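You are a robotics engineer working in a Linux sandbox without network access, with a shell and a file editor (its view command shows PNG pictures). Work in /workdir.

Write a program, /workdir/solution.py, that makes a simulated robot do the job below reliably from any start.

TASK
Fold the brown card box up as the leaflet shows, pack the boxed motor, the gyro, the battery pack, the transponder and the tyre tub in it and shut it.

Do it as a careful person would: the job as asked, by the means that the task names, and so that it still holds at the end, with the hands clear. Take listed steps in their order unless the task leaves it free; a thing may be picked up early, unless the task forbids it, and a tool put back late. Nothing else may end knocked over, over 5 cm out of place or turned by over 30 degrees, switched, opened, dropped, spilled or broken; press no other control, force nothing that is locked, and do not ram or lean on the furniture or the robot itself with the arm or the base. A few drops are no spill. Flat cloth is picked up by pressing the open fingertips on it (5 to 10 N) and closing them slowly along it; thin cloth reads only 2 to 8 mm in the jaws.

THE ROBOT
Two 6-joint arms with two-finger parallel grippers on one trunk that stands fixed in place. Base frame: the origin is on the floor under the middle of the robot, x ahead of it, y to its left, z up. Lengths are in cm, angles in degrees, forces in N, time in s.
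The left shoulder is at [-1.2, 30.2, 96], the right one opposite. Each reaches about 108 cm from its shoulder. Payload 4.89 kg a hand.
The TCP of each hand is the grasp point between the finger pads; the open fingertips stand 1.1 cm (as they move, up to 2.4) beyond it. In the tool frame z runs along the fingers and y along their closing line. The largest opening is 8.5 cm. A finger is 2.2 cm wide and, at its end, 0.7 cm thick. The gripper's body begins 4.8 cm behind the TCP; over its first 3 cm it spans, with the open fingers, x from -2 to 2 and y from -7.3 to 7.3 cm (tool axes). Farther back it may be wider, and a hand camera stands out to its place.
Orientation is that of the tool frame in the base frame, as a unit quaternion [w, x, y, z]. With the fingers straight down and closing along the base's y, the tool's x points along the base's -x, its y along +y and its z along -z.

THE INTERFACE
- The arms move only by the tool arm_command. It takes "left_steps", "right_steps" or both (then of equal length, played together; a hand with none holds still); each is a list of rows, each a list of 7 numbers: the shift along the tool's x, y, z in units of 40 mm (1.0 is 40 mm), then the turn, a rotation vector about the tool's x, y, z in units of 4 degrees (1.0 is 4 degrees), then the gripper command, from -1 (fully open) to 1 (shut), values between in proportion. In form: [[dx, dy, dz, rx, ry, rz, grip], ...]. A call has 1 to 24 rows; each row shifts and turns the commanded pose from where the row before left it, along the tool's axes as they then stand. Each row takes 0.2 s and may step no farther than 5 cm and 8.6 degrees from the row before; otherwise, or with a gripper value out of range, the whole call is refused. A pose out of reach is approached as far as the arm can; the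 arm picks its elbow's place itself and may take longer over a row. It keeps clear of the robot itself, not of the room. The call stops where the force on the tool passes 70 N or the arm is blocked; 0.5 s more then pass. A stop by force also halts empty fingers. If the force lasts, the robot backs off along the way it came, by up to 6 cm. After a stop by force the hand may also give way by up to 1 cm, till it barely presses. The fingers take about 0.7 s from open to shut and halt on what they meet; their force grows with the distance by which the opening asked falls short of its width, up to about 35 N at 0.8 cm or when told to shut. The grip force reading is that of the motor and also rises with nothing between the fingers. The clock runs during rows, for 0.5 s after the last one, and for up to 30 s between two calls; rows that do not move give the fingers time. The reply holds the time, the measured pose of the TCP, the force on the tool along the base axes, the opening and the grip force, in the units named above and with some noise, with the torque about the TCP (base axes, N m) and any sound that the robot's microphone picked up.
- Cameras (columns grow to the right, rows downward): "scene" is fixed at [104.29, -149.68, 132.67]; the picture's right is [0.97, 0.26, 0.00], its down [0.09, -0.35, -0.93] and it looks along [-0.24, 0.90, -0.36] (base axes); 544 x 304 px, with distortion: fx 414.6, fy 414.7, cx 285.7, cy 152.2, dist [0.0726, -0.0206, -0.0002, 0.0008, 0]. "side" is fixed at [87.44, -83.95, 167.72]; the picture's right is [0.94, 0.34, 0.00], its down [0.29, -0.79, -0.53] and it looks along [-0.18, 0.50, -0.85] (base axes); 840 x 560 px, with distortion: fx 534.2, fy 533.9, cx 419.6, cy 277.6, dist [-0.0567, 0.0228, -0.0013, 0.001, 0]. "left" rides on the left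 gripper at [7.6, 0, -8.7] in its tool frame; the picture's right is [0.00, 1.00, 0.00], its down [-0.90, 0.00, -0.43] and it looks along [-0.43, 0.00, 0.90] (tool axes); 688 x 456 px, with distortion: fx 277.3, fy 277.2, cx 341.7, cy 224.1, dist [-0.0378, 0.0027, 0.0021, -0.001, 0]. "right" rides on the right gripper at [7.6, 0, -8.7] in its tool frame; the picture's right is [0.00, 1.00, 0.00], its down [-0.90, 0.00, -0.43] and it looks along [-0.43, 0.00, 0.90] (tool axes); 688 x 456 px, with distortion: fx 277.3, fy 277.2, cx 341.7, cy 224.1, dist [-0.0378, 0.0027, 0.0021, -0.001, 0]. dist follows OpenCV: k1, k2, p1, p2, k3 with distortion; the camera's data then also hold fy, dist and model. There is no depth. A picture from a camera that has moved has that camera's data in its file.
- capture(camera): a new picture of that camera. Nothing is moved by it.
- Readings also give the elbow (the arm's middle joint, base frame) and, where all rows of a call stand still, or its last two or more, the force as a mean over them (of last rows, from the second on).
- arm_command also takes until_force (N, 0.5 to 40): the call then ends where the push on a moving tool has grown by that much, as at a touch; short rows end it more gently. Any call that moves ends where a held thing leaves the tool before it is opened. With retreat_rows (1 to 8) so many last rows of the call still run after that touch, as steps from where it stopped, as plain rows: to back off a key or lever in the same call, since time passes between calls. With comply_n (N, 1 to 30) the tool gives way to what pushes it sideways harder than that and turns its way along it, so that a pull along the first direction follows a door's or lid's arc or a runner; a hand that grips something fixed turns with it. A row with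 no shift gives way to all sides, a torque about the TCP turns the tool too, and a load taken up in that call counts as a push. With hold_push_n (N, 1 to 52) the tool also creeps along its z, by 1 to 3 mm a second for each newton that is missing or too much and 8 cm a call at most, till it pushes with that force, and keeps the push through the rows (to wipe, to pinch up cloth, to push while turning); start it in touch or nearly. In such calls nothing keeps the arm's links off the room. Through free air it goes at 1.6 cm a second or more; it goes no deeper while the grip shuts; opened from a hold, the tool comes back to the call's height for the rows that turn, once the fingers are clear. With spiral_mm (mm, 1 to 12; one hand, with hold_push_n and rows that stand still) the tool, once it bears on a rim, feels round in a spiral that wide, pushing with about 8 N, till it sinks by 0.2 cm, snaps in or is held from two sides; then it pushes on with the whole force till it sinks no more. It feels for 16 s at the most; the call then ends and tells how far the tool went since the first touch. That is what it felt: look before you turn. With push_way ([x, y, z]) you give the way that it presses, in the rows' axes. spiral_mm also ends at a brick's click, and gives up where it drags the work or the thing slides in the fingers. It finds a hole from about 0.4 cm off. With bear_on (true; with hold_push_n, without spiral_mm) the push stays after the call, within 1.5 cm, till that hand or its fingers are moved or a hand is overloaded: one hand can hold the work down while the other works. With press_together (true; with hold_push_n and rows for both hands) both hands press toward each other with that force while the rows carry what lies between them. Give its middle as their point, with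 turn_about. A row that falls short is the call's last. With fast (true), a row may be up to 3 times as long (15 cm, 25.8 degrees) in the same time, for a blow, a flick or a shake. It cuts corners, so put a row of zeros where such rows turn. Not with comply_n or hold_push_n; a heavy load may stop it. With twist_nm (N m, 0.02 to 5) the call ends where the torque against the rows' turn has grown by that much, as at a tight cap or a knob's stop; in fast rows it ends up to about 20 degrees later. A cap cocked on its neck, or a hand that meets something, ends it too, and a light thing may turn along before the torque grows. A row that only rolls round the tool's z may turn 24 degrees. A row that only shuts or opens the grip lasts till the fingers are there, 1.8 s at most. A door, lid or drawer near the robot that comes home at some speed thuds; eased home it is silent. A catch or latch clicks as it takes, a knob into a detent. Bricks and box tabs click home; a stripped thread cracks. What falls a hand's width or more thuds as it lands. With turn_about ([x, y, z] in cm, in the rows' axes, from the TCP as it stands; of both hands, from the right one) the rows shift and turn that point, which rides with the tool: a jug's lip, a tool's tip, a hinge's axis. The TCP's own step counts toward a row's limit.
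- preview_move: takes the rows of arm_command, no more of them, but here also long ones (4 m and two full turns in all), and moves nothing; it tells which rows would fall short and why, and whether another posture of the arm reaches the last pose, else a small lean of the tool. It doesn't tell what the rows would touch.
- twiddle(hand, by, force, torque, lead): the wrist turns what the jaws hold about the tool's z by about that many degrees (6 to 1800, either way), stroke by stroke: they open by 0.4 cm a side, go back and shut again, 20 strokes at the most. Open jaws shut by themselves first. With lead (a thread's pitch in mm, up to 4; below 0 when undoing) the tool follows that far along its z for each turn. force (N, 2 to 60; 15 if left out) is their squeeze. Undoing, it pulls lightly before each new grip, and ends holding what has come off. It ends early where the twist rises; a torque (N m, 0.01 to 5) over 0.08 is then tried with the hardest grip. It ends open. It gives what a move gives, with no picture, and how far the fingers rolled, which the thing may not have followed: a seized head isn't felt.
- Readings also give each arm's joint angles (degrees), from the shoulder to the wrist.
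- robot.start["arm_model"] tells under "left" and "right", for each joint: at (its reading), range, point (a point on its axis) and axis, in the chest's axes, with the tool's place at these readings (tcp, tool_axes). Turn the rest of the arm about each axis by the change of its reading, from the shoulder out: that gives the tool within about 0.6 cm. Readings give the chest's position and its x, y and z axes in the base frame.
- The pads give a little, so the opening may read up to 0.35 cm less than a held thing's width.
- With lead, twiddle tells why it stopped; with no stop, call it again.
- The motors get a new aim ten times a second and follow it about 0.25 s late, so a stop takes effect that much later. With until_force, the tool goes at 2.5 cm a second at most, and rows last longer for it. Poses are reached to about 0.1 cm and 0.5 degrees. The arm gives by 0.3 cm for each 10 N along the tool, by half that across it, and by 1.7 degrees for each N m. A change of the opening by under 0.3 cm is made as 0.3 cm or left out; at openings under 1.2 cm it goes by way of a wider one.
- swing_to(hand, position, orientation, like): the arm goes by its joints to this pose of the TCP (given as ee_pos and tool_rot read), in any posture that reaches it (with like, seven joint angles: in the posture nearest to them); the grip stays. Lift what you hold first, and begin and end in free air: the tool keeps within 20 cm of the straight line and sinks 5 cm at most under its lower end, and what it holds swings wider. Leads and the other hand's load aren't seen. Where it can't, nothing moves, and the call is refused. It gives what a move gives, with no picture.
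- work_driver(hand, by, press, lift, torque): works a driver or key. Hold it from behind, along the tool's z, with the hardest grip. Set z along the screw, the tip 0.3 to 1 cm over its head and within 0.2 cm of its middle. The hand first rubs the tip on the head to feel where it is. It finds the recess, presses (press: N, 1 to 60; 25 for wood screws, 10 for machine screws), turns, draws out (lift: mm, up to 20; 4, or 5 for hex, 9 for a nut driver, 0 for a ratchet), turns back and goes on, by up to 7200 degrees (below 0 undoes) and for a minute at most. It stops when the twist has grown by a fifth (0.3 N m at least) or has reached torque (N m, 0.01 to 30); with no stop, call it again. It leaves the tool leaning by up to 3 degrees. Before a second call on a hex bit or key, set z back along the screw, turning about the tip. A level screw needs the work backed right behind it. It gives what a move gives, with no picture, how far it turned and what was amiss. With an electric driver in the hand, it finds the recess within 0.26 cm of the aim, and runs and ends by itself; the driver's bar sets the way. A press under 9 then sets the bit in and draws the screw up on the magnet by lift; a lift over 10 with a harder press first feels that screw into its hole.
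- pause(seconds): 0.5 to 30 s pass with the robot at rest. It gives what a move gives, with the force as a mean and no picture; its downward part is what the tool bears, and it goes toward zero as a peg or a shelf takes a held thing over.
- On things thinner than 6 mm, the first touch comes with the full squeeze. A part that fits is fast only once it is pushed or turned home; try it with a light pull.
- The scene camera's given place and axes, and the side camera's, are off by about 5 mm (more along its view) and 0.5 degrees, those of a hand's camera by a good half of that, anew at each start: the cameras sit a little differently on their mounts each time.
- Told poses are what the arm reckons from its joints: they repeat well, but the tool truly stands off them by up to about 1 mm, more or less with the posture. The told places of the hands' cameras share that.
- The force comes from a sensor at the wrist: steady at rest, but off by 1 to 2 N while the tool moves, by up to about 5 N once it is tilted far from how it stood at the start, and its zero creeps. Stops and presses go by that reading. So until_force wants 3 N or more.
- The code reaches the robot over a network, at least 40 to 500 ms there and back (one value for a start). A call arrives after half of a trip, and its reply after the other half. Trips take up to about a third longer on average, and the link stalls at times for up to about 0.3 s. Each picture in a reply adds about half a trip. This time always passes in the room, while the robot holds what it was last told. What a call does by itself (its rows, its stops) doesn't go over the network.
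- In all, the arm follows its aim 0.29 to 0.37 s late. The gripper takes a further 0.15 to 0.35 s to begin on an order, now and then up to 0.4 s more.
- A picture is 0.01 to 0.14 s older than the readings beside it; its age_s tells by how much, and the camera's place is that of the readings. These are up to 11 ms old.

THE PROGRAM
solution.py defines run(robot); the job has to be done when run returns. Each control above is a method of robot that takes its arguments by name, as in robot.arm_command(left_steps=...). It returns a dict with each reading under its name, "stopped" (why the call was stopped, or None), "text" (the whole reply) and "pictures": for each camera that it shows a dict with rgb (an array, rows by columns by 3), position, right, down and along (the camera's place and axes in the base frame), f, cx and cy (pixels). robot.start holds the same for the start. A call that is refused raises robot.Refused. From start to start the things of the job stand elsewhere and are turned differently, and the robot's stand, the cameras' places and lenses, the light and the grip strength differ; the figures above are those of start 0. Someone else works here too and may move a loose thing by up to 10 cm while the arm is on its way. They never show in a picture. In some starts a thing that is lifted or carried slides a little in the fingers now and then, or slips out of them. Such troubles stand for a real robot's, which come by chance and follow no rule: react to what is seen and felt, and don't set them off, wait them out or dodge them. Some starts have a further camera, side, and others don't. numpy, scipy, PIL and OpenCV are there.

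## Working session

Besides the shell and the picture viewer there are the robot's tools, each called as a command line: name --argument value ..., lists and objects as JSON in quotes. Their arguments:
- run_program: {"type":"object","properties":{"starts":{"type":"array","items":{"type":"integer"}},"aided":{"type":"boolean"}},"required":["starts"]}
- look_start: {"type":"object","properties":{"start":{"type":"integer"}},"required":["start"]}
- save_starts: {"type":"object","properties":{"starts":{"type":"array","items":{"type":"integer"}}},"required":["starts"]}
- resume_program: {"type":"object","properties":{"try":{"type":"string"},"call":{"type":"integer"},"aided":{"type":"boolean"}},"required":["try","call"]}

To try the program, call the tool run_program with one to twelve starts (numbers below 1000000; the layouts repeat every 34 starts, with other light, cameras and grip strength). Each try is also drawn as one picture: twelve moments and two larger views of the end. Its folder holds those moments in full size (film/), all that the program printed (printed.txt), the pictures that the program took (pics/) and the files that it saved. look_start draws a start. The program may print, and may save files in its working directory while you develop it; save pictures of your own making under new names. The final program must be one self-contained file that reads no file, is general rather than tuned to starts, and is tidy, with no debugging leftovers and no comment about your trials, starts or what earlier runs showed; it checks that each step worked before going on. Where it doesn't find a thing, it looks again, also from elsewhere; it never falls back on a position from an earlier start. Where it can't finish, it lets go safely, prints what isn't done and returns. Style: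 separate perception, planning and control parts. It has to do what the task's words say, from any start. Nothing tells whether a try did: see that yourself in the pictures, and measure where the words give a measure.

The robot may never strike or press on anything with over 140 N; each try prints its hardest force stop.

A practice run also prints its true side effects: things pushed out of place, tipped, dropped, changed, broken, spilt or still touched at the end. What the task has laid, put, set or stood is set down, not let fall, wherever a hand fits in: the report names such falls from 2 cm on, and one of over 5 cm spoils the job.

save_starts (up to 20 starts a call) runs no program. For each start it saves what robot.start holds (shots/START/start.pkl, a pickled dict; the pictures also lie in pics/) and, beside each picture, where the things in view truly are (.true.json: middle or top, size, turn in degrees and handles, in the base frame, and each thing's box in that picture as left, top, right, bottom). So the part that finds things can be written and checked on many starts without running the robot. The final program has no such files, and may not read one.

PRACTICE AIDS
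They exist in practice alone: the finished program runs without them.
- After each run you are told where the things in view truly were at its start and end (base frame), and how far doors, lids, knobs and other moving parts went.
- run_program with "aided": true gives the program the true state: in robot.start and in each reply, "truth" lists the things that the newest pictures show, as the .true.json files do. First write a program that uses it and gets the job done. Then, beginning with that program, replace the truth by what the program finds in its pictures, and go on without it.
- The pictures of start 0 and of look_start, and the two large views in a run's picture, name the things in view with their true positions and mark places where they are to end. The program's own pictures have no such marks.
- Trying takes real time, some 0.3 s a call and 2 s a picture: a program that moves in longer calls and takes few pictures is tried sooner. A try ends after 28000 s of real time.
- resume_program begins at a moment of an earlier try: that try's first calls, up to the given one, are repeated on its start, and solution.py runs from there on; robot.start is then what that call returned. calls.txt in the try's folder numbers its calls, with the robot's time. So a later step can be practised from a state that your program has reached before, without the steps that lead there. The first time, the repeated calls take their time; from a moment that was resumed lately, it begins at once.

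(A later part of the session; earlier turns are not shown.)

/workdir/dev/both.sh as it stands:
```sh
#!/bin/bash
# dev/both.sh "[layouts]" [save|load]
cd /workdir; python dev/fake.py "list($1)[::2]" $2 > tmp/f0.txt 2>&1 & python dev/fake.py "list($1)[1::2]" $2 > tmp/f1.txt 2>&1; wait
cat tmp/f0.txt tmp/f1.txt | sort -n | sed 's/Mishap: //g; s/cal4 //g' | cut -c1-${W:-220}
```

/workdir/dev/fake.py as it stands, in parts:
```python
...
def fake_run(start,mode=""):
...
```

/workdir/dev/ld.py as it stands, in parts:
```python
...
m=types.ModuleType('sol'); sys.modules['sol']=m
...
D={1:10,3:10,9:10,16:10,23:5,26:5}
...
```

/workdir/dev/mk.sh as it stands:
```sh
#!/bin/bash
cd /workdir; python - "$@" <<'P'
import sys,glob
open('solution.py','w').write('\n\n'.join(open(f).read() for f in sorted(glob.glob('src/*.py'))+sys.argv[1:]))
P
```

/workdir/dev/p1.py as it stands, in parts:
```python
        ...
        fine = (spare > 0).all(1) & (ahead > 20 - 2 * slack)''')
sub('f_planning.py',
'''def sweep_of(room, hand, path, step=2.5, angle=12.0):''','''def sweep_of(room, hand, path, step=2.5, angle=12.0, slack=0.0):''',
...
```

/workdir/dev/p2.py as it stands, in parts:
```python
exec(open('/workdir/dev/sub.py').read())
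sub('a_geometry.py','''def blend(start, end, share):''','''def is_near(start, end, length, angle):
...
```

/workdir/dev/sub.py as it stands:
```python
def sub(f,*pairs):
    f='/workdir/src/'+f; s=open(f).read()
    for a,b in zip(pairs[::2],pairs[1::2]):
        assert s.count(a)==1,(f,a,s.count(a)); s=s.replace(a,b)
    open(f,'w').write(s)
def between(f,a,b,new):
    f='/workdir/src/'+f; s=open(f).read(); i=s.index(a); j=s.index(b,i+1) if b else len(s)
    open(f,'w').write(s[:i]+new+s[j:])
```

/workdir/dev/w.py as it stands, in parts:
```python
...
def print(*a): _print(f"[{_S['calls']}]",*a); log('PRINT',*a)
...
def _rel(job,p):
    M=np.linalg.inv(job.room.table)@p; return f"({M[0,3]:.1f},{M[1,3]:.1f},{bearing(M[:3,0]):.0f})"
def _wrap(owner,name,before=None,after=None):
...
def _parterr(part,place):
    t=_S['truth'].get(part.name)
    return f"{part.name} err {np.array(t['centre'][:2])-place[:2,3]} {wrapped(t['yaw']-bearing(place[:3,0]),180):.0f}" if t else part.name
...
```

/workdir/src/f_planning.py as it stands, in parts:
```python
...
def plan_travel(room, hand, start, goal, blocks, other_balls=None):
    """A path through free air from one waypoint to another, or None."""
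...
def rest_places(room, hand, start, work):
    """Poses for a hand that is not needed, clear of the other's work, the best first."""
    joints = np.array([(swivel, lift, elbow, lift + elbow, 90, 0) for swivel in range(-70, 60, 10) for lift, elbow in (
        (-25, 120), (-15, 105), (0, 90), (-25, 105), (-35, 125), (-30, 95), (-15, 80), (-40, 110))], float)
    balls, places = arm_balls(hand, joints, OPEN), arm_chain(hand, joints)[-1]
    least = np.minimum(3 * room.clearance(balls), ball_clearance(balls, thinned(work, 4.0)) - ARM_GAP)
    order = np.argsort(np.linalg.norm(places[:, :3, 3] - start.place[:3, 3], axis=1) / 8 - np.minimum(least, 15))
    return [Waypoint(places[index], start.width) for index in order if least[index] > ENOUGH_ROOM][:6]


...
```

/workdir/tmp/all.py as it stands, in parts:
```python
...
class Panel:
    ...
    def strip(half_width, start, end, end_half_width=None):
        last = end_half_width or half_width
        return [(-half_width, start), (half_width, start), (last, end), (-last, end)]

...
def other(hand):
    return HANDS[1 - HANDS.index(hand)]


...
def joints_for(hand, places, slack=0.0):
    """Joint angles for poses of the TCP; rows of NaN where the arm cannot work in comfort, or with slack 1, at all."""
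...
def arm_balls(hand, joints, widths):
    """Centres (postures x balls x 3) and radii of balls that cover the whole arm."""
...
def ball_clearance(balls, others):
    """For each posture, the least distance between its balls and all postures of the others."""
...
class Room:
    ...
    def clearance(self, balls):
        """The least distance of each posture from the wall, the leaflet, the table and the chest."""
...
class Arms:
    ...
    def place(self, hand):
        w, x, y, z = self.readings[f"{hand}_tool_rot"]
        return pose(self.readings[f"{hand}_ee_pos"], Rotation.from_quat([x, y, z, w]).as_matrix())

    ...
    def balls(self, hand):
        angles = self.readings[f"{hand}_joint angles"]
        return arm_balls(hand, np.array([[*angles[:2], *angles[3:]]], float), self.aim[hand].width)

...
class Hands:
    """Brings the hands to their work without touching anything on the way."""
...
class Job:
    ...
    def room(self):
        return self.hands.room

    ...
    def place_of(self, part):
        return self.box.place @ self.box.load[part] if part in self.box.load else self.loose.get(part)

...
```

```bash
cd /workdir/dev; cat > dbg11.py <<'EOF'
import sys; sys.argv=['x','[]']
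exec(open('/workdir/dev/fake.py').read())
tt=m.Hands.try_travel; n=[0]
def t2(s,hand,goal,blocks):
    r=tt(s,hand,goal,blocks)
    if not r:
        ends=joints_for(hand,[s.arms.aim[hand].place,goal.place],1.); ob=s.arms.balls(other(hand))
        free=plan_travel(s.room,hand,s.arms.aim[hand],goal,blocks)
        print('FAIL',hand,ends.round(),'other',joints_for(other(hand),[s.arms.place(other(hand))],1.).round(),'endclear',ball_clearance(arm_balls(hand,ends,8.5),ob),s.room.clearance(arm_balls(hand,ends,8.5)),'without other:',bool(free))
    return r
m.Hands.try_travel=t2
mw=m.Hands.make_way
def m2(s,hand,work,blocks):
    r=mw(s,hand,work,blocks)
    if not r: print('make_way fails',hand,len(rest_places(s.room,hand,s.arms.aim[hand],work)))
    return r
m.Hands.make_way=m2
wd=m.Hands.withdraw
def w2(s): raise SystemExit
m.Hands.withdraw=w2
for a in (11,): fake_run(a)
EOF
timeout 500 python dbg11.py 2>&1 | cut -c1-400
```

```text
FAIL left [[ 34.  27. 103. 115. 125. -23.]
 [ nan  nan  nan  nan  nan  nan]] other [[ 30. -25. 105.  80.  90.   0.]] endclear [17.21   nan] [10. nan] without other: False
FAIL left [[ 34.  27. 103. 115. 125. -23.]
 [ nan  nan  nan  nan  nan  nan]] other [[ 30. -25. 105.  80.  90.   0.]] endclear [17.21   nan] [10. nan] without other: False
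FAIL left [[ 34.  27. 103. 115. 125. -23.]
 [ nan  nan  nan  nan  nan  nan]] other [[ 30. -25. 105.  80.  90.   0.]] endclear [17.21   nan] [10. nan] without other: False
FAIL left [[ 34.  27. 103. 115. 125. -23.]
 [ nan  nan  nan  nan  nan  nan]] other [[ 30. -25. 105.  80.  90.   0.]] endclear [17.21   nan] [10. nan] without other: False
FAIL left [[ 34.  27. 103. 115. 125. -23.]
 [ nan  nan  nan  nan  nan  nan]] other [[ 30. -25. 105.  80.  90.   0.]] endclear [17.21   nan] [10. nan] without other: False
FAIL left [[ 34.  27. 103. 115. 125. -23.]
 [ nan  nan  nan  nan  nan  nan]] other [[ 30. -25. 105.  80.  90.   0.]] endclear [17.21   nan] [10. nan] without other: False
make_way fails left 6
FAIL left [[ 34.  27. 103. 115. 125. -23.]
 [ nan  nan  nan  nan  nan  nan]] other [[ 30. -25. 105.  80.  90.   0.]] endclear [17.21   nan] [10. nan] without other: False
FAIL left [[ 34.  27. 103. 115. 125. -23.]
 [ nan  nan  nan  nan  nan  nan]] other [[ 30. -25. 105.  80.  90.   0.]] endclear [17.21   nan] [10. nan] without other: False
FAIL left [[ 34.  27. 103. 115. 125. -23.]
 [ nan  nan  nan  nan  nan  nan]] other [[ 30. -25. 105.  80.  90.   0.]] endclear [17.21   nan] [10. nan] without other: False
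FAIL left [[ 34.  27. 103. 115. 125. -23.]
 [ nan  nan  nan  nan  nan  nan]] other [[ 30. -25. 105.  80.  90.   0.]] endclear [17.21   nan] [10. nan] without other: False
FAIL left [[ 34.  27. 103. 115. 125. -23.]
 [ nan  nan  nan  nan  nan  nan]] other [[ 30. -25. 105.  80.  90.   0.]] endclear [17.21   nan] [10. nan] without other: False
FAIL left [[ 34.  27. 103. 115. 125. -23.]
 [ nan  nan  nan  nan  nan  nan]] other [[ 30. -25. 105.  80.  90.   0.]] endclear [17.21   nan] [10. nan] without other: False
make_way fails left 6
FAIL left [[ 34.  27. 103. 115. 125. -23.]
 [ nan  nan  nan  nan  nan  nan]] other [[ 30. -25. 105.  80.  90.   0.]] endclear [17.21   nan] [10. nan] without other: False
FAIL left [[ 34.  27. 103. 115. 125. -23.]
 [ nan  nan  nan  nan  nan  nan]] other [[ 30. -25. 105.  80.  90.   0.]] endclear [17.21   nan] [10. nan] without other: False
FAIL left [[ -6.   3. 109. 117.  80. 115.]
 [ nan  nan  nan  nan  nan  nan]] other [[30.  0. 90. 90. 90. -0.]] endclear [27.25   nan] [10. nan] without other: False
FAIL left [[ -6.   3. 109. 117.  80. 115.]
 [ nan  nan  nan  nan  nan  nan]] other [[30.  0. 90. 90. 90. -0.]] endclear [27.25   nan] [10. nan] without other: False
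FAIL left [[ -6.   3. 109. 117.  80. 115.]
 [ nan  nan  nan  nan  nan  nan]] other [[30.  0. 90. 90. 90. -0.]] endclear [27.25   nan] [10. nan] without other: False
FAIL left [[ -6.   3. 109. 117.  80. 115.]
 [ nan  nan  nan  nan  nan  nan]] other [[30.  0. 90. 90. 90. -0.]] endclear [27.25   nan] [10. nan] without other: False
FAIL left [[ -6.   3. 109. 117.  80. 115.]
 [ nan  nan  nan  nan  nan  nan]] other [[30.  0. 90. 90. 90. -0.]] endclear [27.25   nan] [10. nan] without other: False
FAIL left [[ -6.   3. 109. 117.  80. 115.]
 [ nan  nan  nan  nan  nan  nan]] other [[30.  0. 90. 90. 90. -0.]] endclear [27.25   nan] [10. nan] without other: False
make_way fails left 6
11 cal4 tyrR0h5>7,31 Sl42,14,22 Sr39,12,24 Sr38,12,24 cal4 r3 l4 r0 [Mishap: the right arm has no free way.] | sim 308 calls 95 pics 23 cpu 21
```

```bash
cd /workdir/dev; cat > e12.py <<'EOF'
exec(open('/workdir/dev/sub.py').read())
sub('f_planning.py','''    joints = np.array([(swivel, lift, elbow, lift + elbow, 90, 0) for swivel in range(-70, 60, 10) for lift, elbow in (
        (-25, 120), (-15, 105), (0, 90), (-25, 105), (-35, 125), (-30, 95), (-15, 80), (-40, 110))], float)
''','''    bends = ((-25, 120), (-15, 105), (0, 90), (-25, 105), (-20, 90), (-15, 80))
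    joints = np.array([(swivel, lift, elbow, lift + elbow, 90, 0)
                       for swivel in range(-70, 60, 10) for lift, elbow in bends], float)
''')
EOF
python e12.py; timeout 500 python dbg11.py 2>&1 | cut -c1-400; cd ..; (dev/both.sh "range(34)" > tmp/both.txt 2>&1 &) ; sleep 1
```

```text
11 cal4 tyrR0h5>7,31 Sl42,14,22 Sr39,12,24 Sr38,12,24 cal4 r3 l4 r0 l0 r0 l0 l3 l3 r3 r4 r4 traR0h8@4,3,-1 boxL30h8@4,-2,-1 batL15h8@-1,3,-1 Dgyrl50>80,35 Dgyrl32>77,32 gyrL44h5>57,21 [Mishap: the gyro does not lie as it seemed to.] | sim 882 calls 280 pics 61 cpu 35
```

```bash
cd /workdir; cat src/d_perception.py
```

```text
# ======================================================================================
# Perception
# ======================================================================================

PALE_WARMTH, CARD_WARMTH = 0.18, 0.41


class Picture:
    """A camera's picture.

    mount is what the camera stands off the place that the robot tells, and usual_warmth how the table
    has looked to it, if that is known.
    """

    def __init__(self, camera, shot, mount=np.eye(4), usual_warmth=None):
        self.camera, self.rgb, self.usual_warmth = camera, np.asarray(shot["rgb"], np.float32), usual_warmth
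        axes = Rotation.from_matrix(np.column_stack([shot["right"], shot["down"], shot["along"]])).as_matrix()
        self.told = pose(shot["position"], axes)
        self.place = self.told @ mount
        self.lens = np.array([[shot["f"], 0, shot["cx"]], [0, shot.get("fy", shot["f"]), shot["cy"]], [0, 0, 1]])
        self.distortion = np.array(shot.get("dist", np.zeros(5)), float)
        self.tone = np.log(cv2.GaussianBlur(self.rgb, (0, 0), 0.8) + 6)
        red, green, blue = np.moveaxis(self.tone, -1, 0)
        self.warmth, self.lit = 2 * red - green - blue, self.tone.max(-1) > np.log(75)

    @property
    def eye(self):
        return self.place[:3, 3]

    def project(self, points, place=None):
        """The pixels of points in the base frame; NaN for those far outside the view."""
        place = self.place if place is None else place
        x, y, depth = np.moveaxis((points - place[:3, 3]) @ place[:3, :3], -1, 0)
        depth = np.where((depth > 1) & (x * x + y * y < 5 * depth * depth), depth, np.nan)
        x, y = x / depth, y / depth
        k1, k2, p1, p2, k3 = self.distortion
        square = x * x + y * y
        scale = 1 + square * (k1 + square * (k2 + square * k3)) + 2 * (p1 * y + p2 * x)
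        return np.stack([x * scale + p2 * square, y * scale + p1 * square], -1) * self.lens.diagonal()[:2] + self.lens[:2, 2]

    def on_level(self, pixels, height):
        """Where the rays through pixels meet the level plane at this height."""
        flat = cv2.undistortPoints(np.float64(pixels).reshape(-1, 1, 2), self.lens, self.distortion)[:, 0]
        rays = np.column_stack([flat, np.ones(len(flat))]) @ self.place[:3, :3].T
        return self.eye + rays * ((height - self.eye[2]) / np.minimum(rays[:, 2:], -1e-3))

    def over_table(self, room, height=0.0):
        """Which pixels look at the table top, and not at the leaflet."""
        rows, columns = self.lit.shape
        grid = np.stack(np.meshgrid(np.arange(2, columns, 4), np.arange(2, rows, 4)), -1)
        points = self.on_level(grid, room.top + height)
        sheet = hidden(self.eye, points, room.fixtures()[1:])
        mask = ((room.inside(points) > 0.5) & ~sheet).reshape(grid.shape[:2])
        return cv2.resize(np.uint8(mask), (columns, rows), interpolation=cv2.INTER_NEAREST) > 0

    def table_warmth(self, region):
        """The table's warmth, from the two humps that it and the card make among the region's pixels."""
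        bins = np.arange(-0.6, 1.4, 0.01)
        counts = np.histogram(self.warmth[region & self.lit], bins)[0] + 1e-3
        humps = np.sqrt(np.convolve(counts, cv2.getGaussianKernel(31, 4)[:, 0], "same"))
        pairs = humps + np.roll(humps, -round(CARD_WARMTH * 100))
        expected, spread = (PALE_WARMTH, 0.7) if self.usual_warmth is None else (self.usual_warmth, 0.25)
        return bins[np.argmax(pairs * np.exp(-((bins[:-1] - expected) / spread) ** 2))]

    def colour(self, room):
        """Each pixel's colour against the table's, as a complex number: its angle is the hue, its size the vividness."""
        region = self.over_table(room)
        plain = region & self.lit & (np.abs(self.warmth - self.table_warmth(region)) < 0.08)
        colour = self.warmth + 1j * 3 ** 0.5 * (self.tone[..., 1] - self.tone[..., 2])
        return colour - colour[plain].mean() if plain.sum() > 200 else colour * 0

    def cool(self, room):
        """Which pixels are too cool in colour to be card."""
        return self.lit & (self.warmth < self.table_warmth(self.over_table(room)) + 0.05)

    def cardness(self, room):
        """1 where the card lies before the table, -1 on the bare table (less in deep shade), 0 where it cannot be told."""
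        region = self.over_table(room) & self.lit
        share = (self.warmth - self.table_warmth(region)) / CARD_WARMTH
        green, plain = self.tone[..., 1], region & (np.abs(share) < 0.2)
        shaded = green < (np.percentile(green[plain], 70) if plain.any() else 0) + np.log(0.62)
        return np.float32(np.clip(4 * share - 2, np.where(shaded, -0.7, -1), 1) * (region & (share > -1) & (share < 2.6)))


def usual_warmths(pictures, room):
    """How warm the table looks to each camera, from pictures that show both it and the card."""
    return {camera: np.median([picture.table_warmth(picture.over_table(room)) for picture in pictures if picture.camera == camera])
            for camera in {picture.camera for picture in pictures}}


def sample(image, pixels):
    """The image's values at pixels; NaN outside it."""
    flat = np.float32(np.nan_to_num(pixels, nan=-9)).reshape(-1, 2)
    padded = np.resize(flat, (len(flat) // 1000 + 1, 1000, 2))
    values = cv2.remap(np.float32(image), padded, None, cv2.INTER_LINEAR, borderValue=(np.nan,) * 4)
    return values.reshape(-1, *image.shape[2:])[:len(flat)].reshape(*pixels.shape[:-1], *image.shape[2:])


def hidden(eye, points, blocks, short=0.0):
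    """Which points lie behind one of the blocks, by more than short, when seen from eye."""
    result = np.zeros(len(points), bool)
    ends = 1 - short / np.linalg.norm(points - eye, axis=1)
    for place, half in blocks:
        start, rays = (eye - place[:3, 3]) @ place[:3, :3], (points - eye) @ place[:3, :3] + 1e-12
        first, second = (-half - start) / rays, (half - start) / rays
        enters, leaves = np.minimum(first, second).max(1), np.maximum(first, second).min(1)
        result |= (enters < leaves) & (enters > 0) & (enters < ends)
    return result


def across(picture, points, directions):
    """The pixels of points on edges, and the picture's directions across these edges."""
    pixels = picture.project(points)
    along = picture.project(points + 0.1 * directions) - pixels
    return pixels, along[..., ::-1] * (1, -1) / (np.linalg.norm(along, axis=-1, keepdims=True) + 1e-9)


def contrast(picture, points, directions):
    """How plainly an edge runs through each point, from 0 to 1; NaN where the point is not in sight."""
    pixels, normals = across(picture, points, directions)
    tones = sample(picture.tone, pixels[..., None, :] + np.arange(-2.5, 3)[:, None] * normals[..., None, :])
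    steps = np.abs(tones[..., 2:, :] - tones[..., :-2, :]).max((-1, -2))
    return np.where(tones.max((-1, -2)) > np.log(60), np.tanh(steps / 0.25), np.nan)


def nearest_drop(image, pixels, normals, reach):
    """Along each normal, where the image falls off most steeply, and by how much."""
    offsets = np.arange(-reach - 2, reach + 2.1, 0.5)
    values = sample(image, pixels[:, None] + offsets[:, None] * normals[:, None])
    drops = np.nan_to_num(values[:, :-6] - values[:, 6:])
    weights = np.maximum(drops - 0.6 * drops.max(1, keepdims=True), 0)
    weights *= np.abs(np.arange(drops.shape[1]) - drops.argmax(1)[:, None]) <= 4
    found = weights @ offsets[3:-3] / (weights.sum(1) + 1e-9)
    return pixels + found[:, None] * normals, drops.max(1)


def best_place(place, points, scores, spans, steps):
    """Of the places on a grid of shifts and turns about place, that where the points score best."""
    along, aside, angles = (np.linspace(-span, span, 1 + 2 * round(span / step)) for span, step in zip(spans, steps))
    shifts = np.array(list(itertools.product(along, aside, [0])))
    best = (-np.inf, None)
    for angle in angles:
        found = scores(carry(place, shifts.reshape(-1, *[1] * (points.ndim - 1), 3) + points @ turn(Z, angle).T))
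        if found.max() > best[0]:
            best = (found.max(), (*shifts[found.argmax(), :2], angle))
    return moved_on_table(place, best[1])


# ---- the table and the leaflet ---------------------------------------------------------

def paleness(picture):
    return picture.tone[..., 1] - 0.8 * picture.warmth


def find_table(pictures):
    """The table's frame, from the pale rectangle of its size that stands out best in a view from above."""
    span = np.arange(-160.0, 161.0)
    points = np.stack([*np.meshgrid(span, span), np.full((len(span),) * 2, TABLE_HEIGHT)], -1)
    rims = np.zeros(points.shape[:2])
    for picture in pictures:
        pixels = picture.project(points)
        seen = np.where(sample(picture.lit, pixels) > 0.9, sample(paleness(picture), pixels), np.nan)
        slopes = np.nan_to_num(np.gradient(seen))
        slopes /= np.linalg.norm(slopes, axis=0) + 0.1
        rims -= np.gradient(slopes[0], axis=0) + np.gradient(slopes[1], axis=1)
    best = (-np.inf, None)
    for angle in np.arange(-180.0, 180.0):
        turned = cv2.warpAffine(rims, cv2.getRotationMatrix2D((160, 160), angle, 1), rims.shape)
        scores = cv2.boxFilter(turned, -1, (int(Room.LENGTH), int(Room.DEPTH)), anchor=(0, 0))[160:210, 80:220]
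        row, column = np.unravel_index(scores.argmax(), scores.shape)
        if scores.max() > best[0]:
            best = (scores.max(), pose(TABLE_HEIGHT * Z, turn(Z, angle)) @ pose((column - 80.5, row - 0.5, 0)))
    return refine_table(pictures, best[1])


def refine_table(pictures, table):
    """Fits the table's front edge and ends as the cameras above the table top show them."""
    corners = [(0, 0, 0), (Room.LENGTH, 0, 0), (Room.LENGTH, Room.DEPTH, 0), (0, Room.DEPTH, 0)]
    rim, directions = border(corners, 1.0)
    outward = np.cross(directions, Z)
    for reach in (14, 6, 3):
        marks = []
        for picture in pictures:
            behind = ((carry(np.linalg.inv(table), picture.eye) - rim) * outward).sum(1) < 0
            used = behind & (outward[:, 1] < 0.5) & (outward[:, 0] < 0.5)
            pixels, normals = across(picture, carry(table, rim[used]), directions[used] @ table[:3, :3].T)
            found, drops = nearest_drop(paleness(picture), pixels, -normals, reach)
            fine = (drops > 0.2) & (sample(picture.lit, found - 3 * normals) > 0.5)
            marks.append((picture, rim[used][fine], found[fine], normals[fine]))

        def misfit(change):
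            return np.concatenate([change / 20, *(
                np.nan_to_num(((picture.project(carry(moved_on_table(table, change), points)) - found) * normals).sum(1))
                for picture, points, found, normals in marks)])

        table = moved_on_table(table, least_squares(misfit, np.zeros(3), loss="cauchy", f_scale=reach / 3).x)
    return table


def find_leaflet(pictures, table):
    """The foot of the leaflet: a sheet, whiter than the table, that leans toward the wall."""
    width, height = Room.LEAFLET_SIZE
    rim, directions = border([(-width / 2, 0, 0), (width / 2, 0, 0), (width / 2, 0, height), (-width / 2, 0, height)], 1.5)
    margin = np.cross(directions, -Y)
    sheet = np.stack([rim - 0.6 * margin, rim + 0.9 * margin])[:, rim[:, 2] < 12] @ turn(X, -Room.LEAFLET_LEAN).T
    foot = table @ pose((Room.LENGTH / 2, 0.68 * Room.DEPTH, 0))
    paper = [np.where(picture.lit, np.clip(-picture.colour(Room(table, foot)).imag / 0.15, 0, 1), np.nan)
             for picture in pictures]

    def scores(points):
        pairs = [sample(image, picture.project(points)) for picture, image in zip(pictures, paper)]
        return sum(np.nan_to_num(pair[:, 0] - pair[:, 1]).sum(1) for pair in pairs)

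    for spans, steps in (((26, 8, 12), (1.3, 1.0, 3.0)), ((1.5, 1.5, 3), (0.5, 0.3, 1.0))):
        foot = best_place(foot, sheet, scores, spans, steps)
    return foot


def find_room(pictures):
    table = find_table(pictures)
    return Room(table, find_leaflet(pictures, table))


# ---- the box ---------------------------------------------------------------------------

def card_scores(pictures, images):
    """Scores rows of points by how many of them are seen on card rather than on the bare table."""
    def scores(points):
        return sum(np.nan_to_num(sample(image, picture.project(points))).sum(-1) for picture, image in zip(pictures, images))
    return scores


def outline_marks(picture, cardness, box, reach):
    """Points of the box that stand out against the table, their pixels, the ways out there, and their slack."""
    motions, covered, rims, slack = box.motions(), np.zeros(cardness.shape, np.uint8), [], []
    for name, panel in PANELS.items():
        points, directions = panel.rim
        faces = carry(motions[name], np.stack([points - CREASE_HEIGHT * Z, points + CREASE_HEIGHT * Z]))
        pixels, normals = across(picture, faces, directions @ motions[name][:3, :3].T)
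        rims.append((faces, pixels, normals[0]))
        slack += list(1 + (faces[0, :, 2] - box.place[2, 3]) * (0.1 if box.is_locked and name not in hanging_on("back") else 0.7))
        known = pixels[np.isfinite(pixels).all(-1)]
        if len(known):
            cv2.fillConvexPoly(covered, cv2.convexHull(np.int32(16 * known)), 1, shift=4)
    faces, pixels, normals = (np.concatenate(column, -2) for column in zip(*rims))
    normals *= np.sign(sample(covered, pixels.mean(0) - 5 * normals) - sample(covered, pixels.mean(0) + 5 * normals))[:, None]
    outer = np.int64(((pixels[1] - pixels[0]) * normals).sum(1) > 0), np.arange(len(normals))
    points, pixels = faces[outer], pixels[outer]
    found, _ = nearest_drop(picture.warmth, pixels, normals, reach)
    fine = ((sample(covered, pixels + 2 * normals) < 0.5) & (sample(cardness, found + 3.5 * normals) < -0.5)
            & (sample(cardness, found - 4 * normals) > 0.5))
    return carry(np.linalg.inv(box.place), points[fine]), found[fine], normals[fine], np.array(slack)[fine]


def fit_box(pictures, images, box, doubt=1.0, mounts=None):
    """Moves the box, whose place has this doubt, till its outline lies on the pictures'.

    Returns it and how many points bear it out. With mounts, a dict by camera, the cameras' own errors are
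    fitted too, and written into it.
    """
    cameras = sorted({picture.camera for picture in pictures}) if mounts is not None else []
    spread = np.array([doubt, doubt, 2 * doubt, 0.7] + [0.3] * 6 * len(cameras))
    change, start = np.zeros(len(spread)), box.place

    def mounts_after(change):
        return {camera: pose(error[:3], Rotation.from_rotvec(error[3:], degrees=True).as_matrix())
                for camera, error in zip(cameras, change[4:].reshape(-1, 6))}

    def misses(change):
        place, errors = moved_on_table(start, change), mounts_after(change)
        for picture, (points, found, normals, slack) in zip(pictures, marks):
            pixels = picture.project(carry(place, points), picture.told @ errors[picture.camera] if cameras else None)
            yield np.nan_to_num(((pixels - found) * normals).sum(1) + change[3]) / slack

    def misfit(change, scale):
        return np.concatenate([change / spread, *(
            np.sign(miss) * scale * np.sqrt(np.log1p((miss / scale) ** 2) / (3 + len(miss) / 15)) for miss in misses(change))])

    for reach in (24, 12, 5, 3):
        marks = [outline_marks(picture, image, box, reach) for picture, image in zip(pictures, images)]
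        change = least_squares(misfit, change, args=(reach / 3,)).x
        box = box.at(moved_on_table(start, change))
        if cameras:
            mounts.update(mounts_after(change))
            for picture in pictures:
                picture.place = picture.told @ mounts[picture.camera]
    return box, sum(int((np.abs(miss) < 1.5).sum()) for miss in misses(change))


def agreement(pictures, images, box, clutter=()):
    """How many points of the box show card, and how many points of the table give the lie to the box's place."""
    dots = box.dots()
    under = dots[dots[:, 2] < box.place[2, 3] + 1.0]
    around = carry(box.place, list(itertools.product(np.arange(-22.0, 23, 2), np.arange(-26.0, 39, 2), [0])))
    card, things = ([(place, half + max(1.2, 0.4 * (place - box.place)[2, 3])) for place, half in blocks]
                    for blocks in (box.blocks(), [*box.load_blocks(), *clutter]))
    right = wrong = 0
    for picture, image in zip(pictures, images):
        covered = sample(image, picture.project(under[~hidden(picture.eye, under, things)]))
        beside = sample(image, picture.project(around[~hidden(picture.eye, around, card + things)]))
        right += (sample(image, picture.project(dots)) > 0.5).sum()
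        wrong += (covered < -0.8).sum() + (beside > 0.8).sum()
    return right, wrong


def box_is_seen(pictures, images, box):
    right, wrong = agreement(pictures, images, box)
    return right > max(12, 8 * wrong)


def track_box(pictures, room, box):
    """The box as the pictures show it near its last place, or None if it is not there."""
    images = [picture.cardness(room) for picture in pictures]
    box, support = fit_box(pictures, images, box, 0.5)
    return box if support > 30 and box_is_seen(pictures, images, box) else None


def has_moved(picture, room, box, clutter):
    """Whether the picture gives the lie to the box's place; clutter holds the blocks of the things about it."""
    images = [picture.cardness(room)]
    fitted, support = fit_box([picture], images, box)
    right, wrong = agreement([picture], images, fitted if support > 30 else box, clutter)
    return wrong > 4 + 0.025 * right or (support > 30 and gap(fitted.place, box.place)[0] > 1.3)


def calibrate(pictures, room, box, mounts):
    """Fits the box and the hand cameras' errors together; returns the box and whether the pictures bear it out."""
    images, fitted = [picture.cardness(room) for picture in pictures], {}
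    box, support = fit_box(pictures, images, box, mounts=fitted)
    seen = support > 100 and box_is_seen(pictures, images, box)
    if seen:
        mounts.update(fitted)
    return box, seen


def find_box(pictures, room, last=None):
    """The box, in a wide circle round where it last was, or else as a flat blank anywhere on the table; or None."""
    images, box = [picture.cardness(room) for picture in pictures], last or Box(np.eye(4))
    scores, dots = card_scores(pictures, images), box.at(np.eye(4)).dots()
    middle = (dots.min(0) + dots.max(0)) / 2 * (1, 1, 0)
    start = last.place @ pose(middle) if last else room.table @ pose((Room.LENGTH / 2, 0.38 * Room.DEPTH, 0))
    place = best_place(start, dots[::2] - middle, scores, (21, 21, 70) if last else (42, 18, 180), (3, 3, 10))
    nears = [best_place(moved_on_table(place, (0, 0, angle)), dots - middle, scores, (4, 4, 10), (0.8, 0.8, 2)) @ pose(-middle)
             for angle in ((0,) if last else (0, 180))]
    fits = [fit_box(pictures, images, box.at(near)) for near in nears + ([last.place] if last else [])]
    fits = [(support, box) for box, support in fits if support > 40 and box_is_seen(pictures, images, box)]
    return max(fits, key=lambda fit: fit[0])[1] if fits else None


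def fold_state(pictures, room, box, name, outcomes):
    """That one of the outcomes for which the pictures best bear out the panel and all that hangs on it.

    Its edges should show, it should not lie where the table is seen, and it should not hide packed parts that are seen.
    """
    moving, images = hanging_on(name), [picture.cardness(room) for picture in pictures]
    tops = np.reshape([carry(box.place @ place, 0.7 * part.waist + 0.6 * part.size[2] * Z)[::2][:8]
                       for part, place in box.load.items()], (-1, 3))
    shown = [tops[(sample(picture.cool(room), picture.project(tops)) > 0.5)] for picture in pictures]

    def score(folds):
        folded, total = box.folded(folds), 0.0
        motions, blocks = folded.motions(), folded.blocks()
        edges = np.concatenate([carry(motions[each], PANELS[each].free_rim[0]) for each in moving])
        along = np.concatenate([PANELS[each].free_rim[1] @ motions[each][:3, :3].T for each in moving])
        dots = np.concatenate([carry(motions[each], PANELS[each].dots) for each in moving])
        for picture, image, points in zip(pictures, images, shown):
            plain = np.where(hidden(picture.eye, edges, blocks, 0.8), np.nan, contrast(picture, edges, along))
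            total += np.nansum(plain - 0.45) / len(edges) - (sample(image, picture.project(dots)) < -0.8).mean()
            total -= hidden(picture.eye, points, blocks).sum() / 25
        return total

    return max(outcomes, key=score)


# ---- the parts -------------------------------------------------------------------------

def colour_blobs(picture, room, part):
    """The pixels of each patch of the part's colour that stands by itself over the table."""
    colour, region = picture.colour(room), picture.over_table(room, part.size[2] / 2)
    hue = np.angle(colour, deg=True) % 360
    region &= (hue > part.hues[0]) & (hue < part.hues[1]) & (picture.tone.max(-1) > np.log(45))
    likeness = (colour * np.exp(-1j * np.radians(np.mean(part.hues)))).real
    pixels_per_cm = picture.lens[0, 0] / (picture.eye[2] - room.top)
    joint, ring = (cv2.getStructuringElement(cv2.MORPH_ELLIPSE, (3 + 2 * int(reach * pixels_per_cm),) * 2)
                   for reach in (0.35, 0.9))
    for share in (1.0, 0.6):
        mask = region & (likeness > share * part.vividness)
        _, labels, stats, _ = cv2.connectedComponentsWithStats(cv2.dilate(np.uint8(mask), joint))
        areas = stats[:, cv2.CC_STAT_AREA] / pixels_per_cm ** 2
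        for label in np.flatnonzero((areas > 2) & (areas < 90)):
            patch = labels == label
            around = (cv2.dilate(np.uint8(patch), ring) > 0) & ~patch
            if (picture.lit & (likeness < 0.45 * np.median(likeness[patch & mask])))[around].mean() > 0.75:
                yield np.argwhere(patch & mask)[:, ::-1]


def find_part(picture, room, part, level=0.0):
    """The place of the part's foot and by how much it may be off, or None."""
    ways = np.array([heading(angle)[:2] for angle in range(0, 360, 15)])
    best = (None, np.inf)
    for blob in colour_blobs(picture, room, part):
        extent = (blob @ ways.T).max(0)
        middle = picture.on_level(blob.mean(0), room.top + level + part.size[2] / 2)[0]
        scale = np.dot(middle - picture.eye, picture.place[:3, 2]) / picture.lens[0, 0]
        start = pose((*middle[:2], room.top + level))

        def misfit(change):
            pixels = picture.project(carry(moved_on_table(start, change), part.corners))
            return np.nan_to_num((pixels @ ways.T).max(0) - extent, nan=99) * scale

        for angle in (0, 45, 90, 135):
            fit = least_squares(misfit, (0, 0, angle), x_scale=(1, 1, 20), max_nfev=20)
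            doubt = np.sqrt(np.mean(fit.fun ** 2)) + scale
            if doubt < min(best[1], 0.5 + 1.5 * scale):
                best = (moved_on_table(start, fit.x), doubt)
    return best if np.isfinite(best[1]) else None


def find_parts(pictures, room, parts, level=0.0):
    """The places of those parts that the pictures show, each from the picture that shows it best."""
    sightings = {part: list(filter(None, (find_part(picture, room, part, level) for picture in pictures))) for part in parts}
    return {part: min(seen, key=lambda sighting: sighting[1])[0] for part, seen in sightings.items() if seen}
```

```bash
cd /workdir; cat >> dev/w.py <<'EOF'
_wrap(Hands,'feel_level',None,lambda r,*a:f"{r:.2f}")
_wrap(Job,'draw_near',lambda j,p:f"======== {p.name} {_rel(j,j.loose[p])}",lambda r,j,p:f"{r} {_rel(j,j.place_of(p))} "+_parterr(p,j.place_of(p)))
EOF
for i in $(seq 56); do pgrep -f fake.py >/dev/null || break; sleep 10; done; cat tmp/f0.txt tmp/f1.txt | wc -l
```

```text
28
```

```bash
cd /workdir; for i in $(seq 56); do pgrep -f fake.py >/dev/null || break; sleep 10; done; cat tmp/f0.txt tmp/f1.txt | sort -n | python -c "
import sys,re
for l in sys.stdin:
    print(l.split()[0], 'OK' if ' OK' in l else 'FAIL', re.findall(r'\[[^\]]*\]',l), 'drags',len(re.findall(r' D[a-z]',l)), l.split('|')[-1].strip())
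" | cut -c1-250; dev/mk.sh dev/w.py
```

```text
0 OK [] drags 0 sim 979 calls 305 pics 67 cpu 38
1 OK [] drags 0 sim 999 calls 313 pics 69 cpu 27
2 OK [] drags 0 sim 1006 calls 321 pics 69 cpu 33
3 OK [] drags 0 sim 1029 calls 320 pics 69 cpu 29
4 FAIL ['[Mishap: no hand can take the battery pack.]', '[Stopped: no success in 6 tries. Not done: pack the battery pack; raise the lid; shut the b]'] drags 0 sim 983 calls 301 pics 74 cpu 54
5 OK [] drags 0 sim 1013 calls 315 pics 69 cpu 31
6 OK ['[Mishap: the battery pack does not lie as it seemed to.]'] drags 3 sim 1064 calls 339 pics 77 cpu 44
7 OK [] drags 0 sim 1026 calls 320 pics 69 cpu 34
8 OK [] drags 0 sim 975 calls 309 pics 67 cpu 38
9 OK [] drags 0 sim 969 calls 304 pics 67 cpu 26
10 OK [] drags 0 sim 960 calls 299 pics 67 cpu 30
11 OK ['[Mishap: the gyro does not lie as it seemed to.]'] drags 2 sim 1139 calls 354 pics 79 cpu 45
12 OK [] drags 0 sim 1037 calls 326 pics 69 cpu 42
13 OK [] drags 0 sim 1013 calls 323 pics 69 cpu 41
14 OK [] drags 0 sim 1075 calls 332 pics 69 cpu 47
15 OK [] drags 0 sim 999 calls 308 pics 67 cpu 31
16 OK [] drags 0 sim 1065 calls 330 pics 69 cpu 37
17 OK [] drags 0 sim 1033 calls 324 pics 69 cpu 47
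18 OK [] drags 0 sim 990 calls 308 pics 67 cpu 34
19 OK [] drags 0 sim 1030 calls 318 pics 69 cpu 39
20 OK [] drags 2 sim 1106 calls 355 pics 77 cpu 44
21 OK [] drags 0 sim 1052 calls 326 pics 69 cpu 43
22 OK [] drags 0 sim 1064 calls 330 pics 69 cpu 46
23 OK [] drags 0 sim 955 calls 298 pics 67 cpu 36
24 OK [] drags 0 sim 1010 calls 314 pics 69 cpu 39
25 OK [] drags 0 sim 984 calls 311 pics 67 cpu 32
26 OK [] drags 3 sim 1171 calls 376 pics 83 cpu 83
27 OK [] drags 0 sim 984 calls 310 pics 67 cpu 37
28 FAIL ['[Mishap: no hand can take the gyro.]', '[Stopped: no success in 6 tries. Not done: pack the gyro; raise the lid; shut the box.]'] drags 0 sim 1081 calls 341 pics 86 cpu 105
29 OK [] drags 0 sim 1058 calls 333 pics 71 cpu 40
30 OK [] drags 0 sim 958 calls 300 pics 67 cpu 42
31 OK [] drags 0 sim 1006 calls 314 pics 69 cpu 42
32 OK [] drags 0 sim 1047 calls 323 pics 69 cpu 51
33 OK [] drags 0 sim 967 calls 303 pics 67 cpu 41
```

run_program --starts '[0,3,6,7,11,20,26,10,12,13]' --aided true

```text
start 0: the program ran to its end; ended at 1368 s after 514 calls; force stops 1, the hardest at 70 N; side effects: none; picture: runs/068_start0/film.png
truly, at the start (base frame, cm): brown card box middle [80.3, -33.7, 74.1], turned 41.0 degrees; boxed motor middle [106.7, -54.8, 75.2], turned 19.0 degrees; brown card box inside top [80.2, -33.6, 74.3], turned 41.0 degrees; gyro middle [102.7, -35.6, 75.0], turned 107.0 degrees; battery pack middle [97.3, -52.7, 75.2], turned 117.0 degrees; transponder middle [43.2, 2.0, 75.0], turned 131.0 degrees; tyre tub middle [45.0, -9.5, 75.1], turned 168.0 degrees; brown card box lid flap middle [61.7, -12.1, 74.1], turned to 0.0 degrees (shut 90.0, open 0.0); brown card box lid middle [67.6, -19.0, 74.1], turned to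 0.0 degrees (shut 90.0, open 0.0); brown card box right lid wing middle [75.9, -11.5, 74.1], turned to 0.0 degrees (shut 90.0, open 0.0); brown card box left lid wing middle [59.0, -26.0, 74.1], turned to 0.0 degrees (shut 90.0, open 0.0); card box leaflet middle [89.8, -9.1, 88.5], turned -45.0 degrees; brown card box back wall middle [73.8, -26.1, 74.1], turned to -0.0 degrees (shut 90.0, open 0.0); brown card box left back ear middle [64.6, -34.1, 74.1], turned to 0.0 degrees (shut 90.0, open 0.0); brown card box right back ear middle [83.1, -18.2, 74.1], turned to 0.0 degrees (shut 90.0, open 0.0); brown card box left side middle [71.0, -41.7, 74.1], turned to 0.0 degrees (shut 90.0, open 0.0)
truly, at the end (base frame, cm): brown card box middle [69.3, -28.0, 74.1], turned 45.0 degrees; boxed motor middle [70.1, -30.0, 75.5], turned -45.0 degrees; brown card box inside top [69.2, -27.8, 74.3], turned 45.0 degrees; gyro middle [69.5, -22.6, 75.3], turned 135.0 degrees; battery pack middle [73.6, -26.6, 75.5], turned 135.0 degrees; transponder middle [65.9, -26.2, 75.3], turned 135.0 degrees; tyre tub middle [64.7, -31.5, 75.4], turned 169.0 degrees; brown card box left back ear middle [59.5, -27.8, 76.7], turned to 89.5 degrees (shut 90.0, open 0.0); brown card box left lid wing middle [62.6, -34.1, 77.0], turned to 94.8 degrees (shut 90.0, open 0.0); brown card box left side middle [62.5, -34.8, 76.7], turned to 89.8 degrees (shut 90.0, open 0.0); brown card box lid middle [68.8, -27.5, 78.9], turned to 94.8 degrees (shut 90.0, open 0.0); brown card box back wall middle [63.9, -22.7, 76.7], turned to 87.7 degrees (shut 90.0, open 0.0); brown card box wall top middle [74.4, -32.9, 79.3], turned to 90.3 degrees (shut 90.0, open 0.0); brown card box right lid wing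 middle [75.3, -21.2, 77.0], turned to 96.2 degrees (shut 90.0, open 0.0); brown card box right side middle [76.1, -21.1, 76.7], turned to 89.8 degrees (shut 90.0, open 0.0); brown card box left front ear middle [69.6, -37.7, 76.7], turned to 89.6 degrees (shut 90.0, open 0.0)
truly, parts that move: brown card box lid flap turns from 90 (shut) to 0 (open) degrees: 0 at the start, 0 to 94 on the way, 84.7 at the end; brown card box lid turns from 90 (shut) to 0 (open) degrees: 0 at the start, -0.6 to 94.8 on the way, 94.8 at the end; brown card box right lid wing turns from 90 (shut) to 0 (open) degrees: 0 at the start, 0 to 167.2 on the way, 96.2 at the end; brown card box left lid wing turns from 90 (shut) to 0 (open) degrees: 0 at the start, 0 to 164.3 on the way, 94.8 at the end; brown card box back wall turns from 90 (shut) to 0 (open) degrees: -0 at the start, -0.2 to 90.6 on the way, 87.7 at the end; brown card box left back ear turns from 90 (shut) to 0 (open) degrees: 0 at the start, -42.6 to 164.6 on the way, 89.5 at the end; brown card box right back ear turns from 90 (shut) to 0 (open) degrees: 0 at the start, -37.3 to 164.6 on the way, 89.5 at the end; brown card box left side turns from 90 (shut) to 0 (open) degrees: 0 at the start, 0 to 147.8 on the way, 89.8 at the end
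[364] Mishap: the part slipped out of the fingers.
[468] Mishap: stopped in row 6 (right hand): the force on the tool passed its limit at 70 N (the readings are from after the stop); the commanded pose is now the measured one.
[480] Mishap: the card has not stayed as it should on trying to shut the box.
[514] The box is folded, packed and shut.

start 3: the program ran to its end; ended at 1457 s after 488 calls; force stops 0; side effects: none; picture: runs/068_start3/film.png
truly, at the start (base frame, cm): brown card box middle [82.6, -25.2, 74.1], turned 65.0 degrees; boxed motor middle [93.9, -50.8, 75.2], turned -12.0 degrees; brown card box inside top [82.4, -25.1, 74.3], turned 65.0 degrees; gyro middle [112.3, -41.7, 75.0], turned -83.0 degrees; battery pack middle [108.1, -33.6, 75.2], turned 59.0 degrees; transponder middle [65.3, 7.6, 75.0], turned -128.0 degrees; tyre tub middle [47.6, 0.2, 75.1], turned -155.0 degrees; brown card box right lid wing middle [69.5, -6.7, 74.1], turned to 0.0 degrees (shut 90.0, open 0.0); brown card box lid flap middle [56.9, -13.0, 74.1], turned to 0.0 degrees (shut 90.0, open 0.0); brown card box right back ear middle [78.8, -9.9, 74.1], turned to 0.0 degrees (shut 90.0, open 0.0); brown card box lid middle [65.0, -16.9, 74.1], turned to -0.0 degrees (shut 90.0, open 0.0); brown card box left lid wing middle [60.0, -26.8, 74.1], turned to 0.0 degrees (shut 90.0, open 0.0); card box leaflet middle [96.9, -2.1, 88.5], turned -45.0 degrees; brown card box left back ear middle [68.4, -32.0, 74.1], turned to 0.0 degrees (shut 90.0, open 0.0); brown card box back wall middle [73.6, -20.9, 74.1], turned to -0.0 degrees (shut 90.0, open 0.0); brown card box right side middle [87.8, -14.1, 74.1], turned to 0.0 degrees (shut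 90.0, open 0.0)
truly, at the end (base frame, cm): brown card box middle [71.9, -19.6, 74.1], turned 61.0 degrees; boxed motor middle [76.6, -17.7, 75.5], turned -30.0 degrees; brown card box inside top [71.8, -19.5, 74.3], turned 61.0 degrees; gyro middle [73.6, -23.7, 75.3], turned -119.0 degrees; battery pack middle [68.8, -19.0, 75.5], turned -28.0 degrees; transponder middle [71.0, -14.6, 75.3], turned 151.0 degrees; tyre tub middle [67.9, -24.0, 75.4], turned -160.0 degrees; brown card box lid middle [71.3, -19.2, 79.0], turned to 94.4 degrees (shut 90.0, open 0.0); brown card box right lid wing middle [76.0, -11.5, 77.1], turned to 95.1 degrees (shut 90.0, open 0.0); brown card box wall top middle [78.1, -23.1, 79.3], turned to 89.8 degrees (shut 90.0, open 0.0); brown card box right back ear middle [69.1, -10.2, 76.7], turned to 89.5 degrees (shut 90.0, open 0.0); brown card box right side middle [76.7, -11.2, 76.7], turned to 89.8 degrees (shut 90.0, open 0.0); brown card box back wall middle [65.4, -15.9, 76.7], turned to 87.7 degrees (shut 90.0, open 0.0); brown card box right front ear middle [81.4, -17.2, 76.7], turned to 89.6 degrees (shut 90.0, open 0.0); brown card box lid flap middle [77.4, -22.7, 76.6], turned to 84.1 degrees (shut 90.0, open 0.0); brown card box inner wall middle [77.8, -22.9, 76.7], turned to 90.6 degrees (shut 90.0, open 0.0)
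truly, parts that move: brown card box right lid wing turns from 90 (shut) to 0 (open) degrees: 0 at the start, 0 to 164.7 on the way, 95.1 at the end; brown card box lid flap turns from 90 (shut) to 0 (open) degrees: 0 at the start, 0 to 95.1 on the way, 84.1 at the end; brown card box right back ear turns from 90 (shut) to 0 (open) degrees: 0 at the start, -31.1 to 163.8 on the way, 89.5 at the end; brown card box lid turns from 90 (shut) to 0 (open) degrees: -0 at the start, -0.6 to 94.4 on the way, 94.4 at the end; brown card box left lid wing turns from 90 (shut) to 0 (open) degrees: 0 at the start, 0 to 164.9 on the way, 95.1 at the end; brown card box left back ear turns from 90 (shut) to 0 (open) degrees: 0 at the start, -35.5 to 164.3 on the way, 89.5 at the end; brown card box back wall turns from 90 (shut) to 0 (open) degrees: -0 at the start, -0.4 to 90.6 on the way, 87.7 at the end; brown card box right side turns from 90 (shut) to 0 (open) degrees: 0 at the start, 0 to 145.5 on the way, 89.8 at the end
[419] Mishap: the gyro is not in sight.
[488] The box is folded, packed and shut.

start 6: the program ran to its end; ended at 1487 s after 580 calls; force stops 0; side effects: none; picture: runs/068_start6/film.png
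truly, at the start (base frame, cm): brown card box middle [74.4, -29.4, 74.1], turned 47.0 degrees; boxed motor middle [96.8, -47.1, 75.2], turned -21.0 degrees; brown card box inside top [74.3, -29.3, 74.3], turned 47.0 degrees; gyro middle [107.7, -38.2, 75.0], turned 0.0 degrees; battery pack middle [109.0, -27.0, 75.2], turned 110.0 degrees; transponder middle [53.2, 1.5, 75.0], turned -84.0 degrees; tyre tub middle [40.9, -5.0, 75.1], turned -148.0 degrees; brown card box left back ear middle [58.8, -31.5, 74.1], turned to 0.0 degrees (shut 90.0, open 0.0); brown card box left lid wing middle [52.4, -24.0, 74.1], turned to 0.0 degrees (shut 90.0, open 0.0); brown card box left side middle [66.0, -38.3, 74.1], turned to 0.0 degrees (shut 90.0, open 0.0); brown card box lid flap middle [53.7, -9.9, 74.1], turned to 0.0 degrees (shut 90.0, open 0.0); brown card box back wall middle [67.1, -22.6, 74.1], turned to -0.0 degrees (shut 90.0, open 0.0); brown card box lid middle [60.3, -16.1, 74.1], turned to 0.0 degrees (shut 90.0, open 0.0); brown card box right lid wing middle [67.7, -7.8, 74.1], turned to 0.0 degrees (shut 90.0, open 0.0); brown card box left front ear middle [73.3, -45.2, 74.1], turned to -0.0 degrees (shut 90.0, open 0.0)
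truly, at the end (base frame, cm): brown card box middle [70.8, -29.6, 74.1], turned 47.0 degrees; boxed motor middle [71.3, -24.0, 75.5], turned -44.0 degrees; brown card box inside top [70.7, -29.5, 74.3], turned 47.0 degrees; gyro middle [72.1, -31.6, 75.3], turned -43.0 degrees; battery pack middle [67.7, -28.1, 75.5], turned 137.0 degrees; transponder middle [76.4, -28.5, 75.3], turned -43.0 degrees; tyre tub middle [66.2, -33.6, 75.4], turned -160.0 degrees; brown card box lid middle [70.3, -29.2, 79.0], turned to 94.3 degrees (shut 90.0, open 0.0); brown card box left lid wing middle [64.3, -35.9, 77.1], turned to 95.9 degrees (shut 90.0, open 0.0); brown card box wall top middle [76.0, -34.5, 79.3], turned to 88.8 degrees (shut 90.0, open 0.0); brown card box left side middle [64.2, -36.7, 76.7], turned to 89.6 degrees (shut 90.0, open 0.0); brown card box left back ear middle [61.0, -29.7, 76.7], turned to 89.5 degrees (shut 90.0, open 0.0); brown card box back wall middle [65.3, -24.5, 76.7], turned to 87.7 degrees (shut 90.0, open 0.0); brown card box left front ear middle [71.4, -39.4, 76.7], turned to 89.6 degrees (shut 90.0, open 0.0); brown card box lid flap middle [75.4, -34.0, 76.7], turned to 84.1 degrees (shut 90.0, open 0.0); brown card box inner wall middle [75.7, -34.3, 76.8], turned to 91.5 degrees (shut 90.0, open 0.0)
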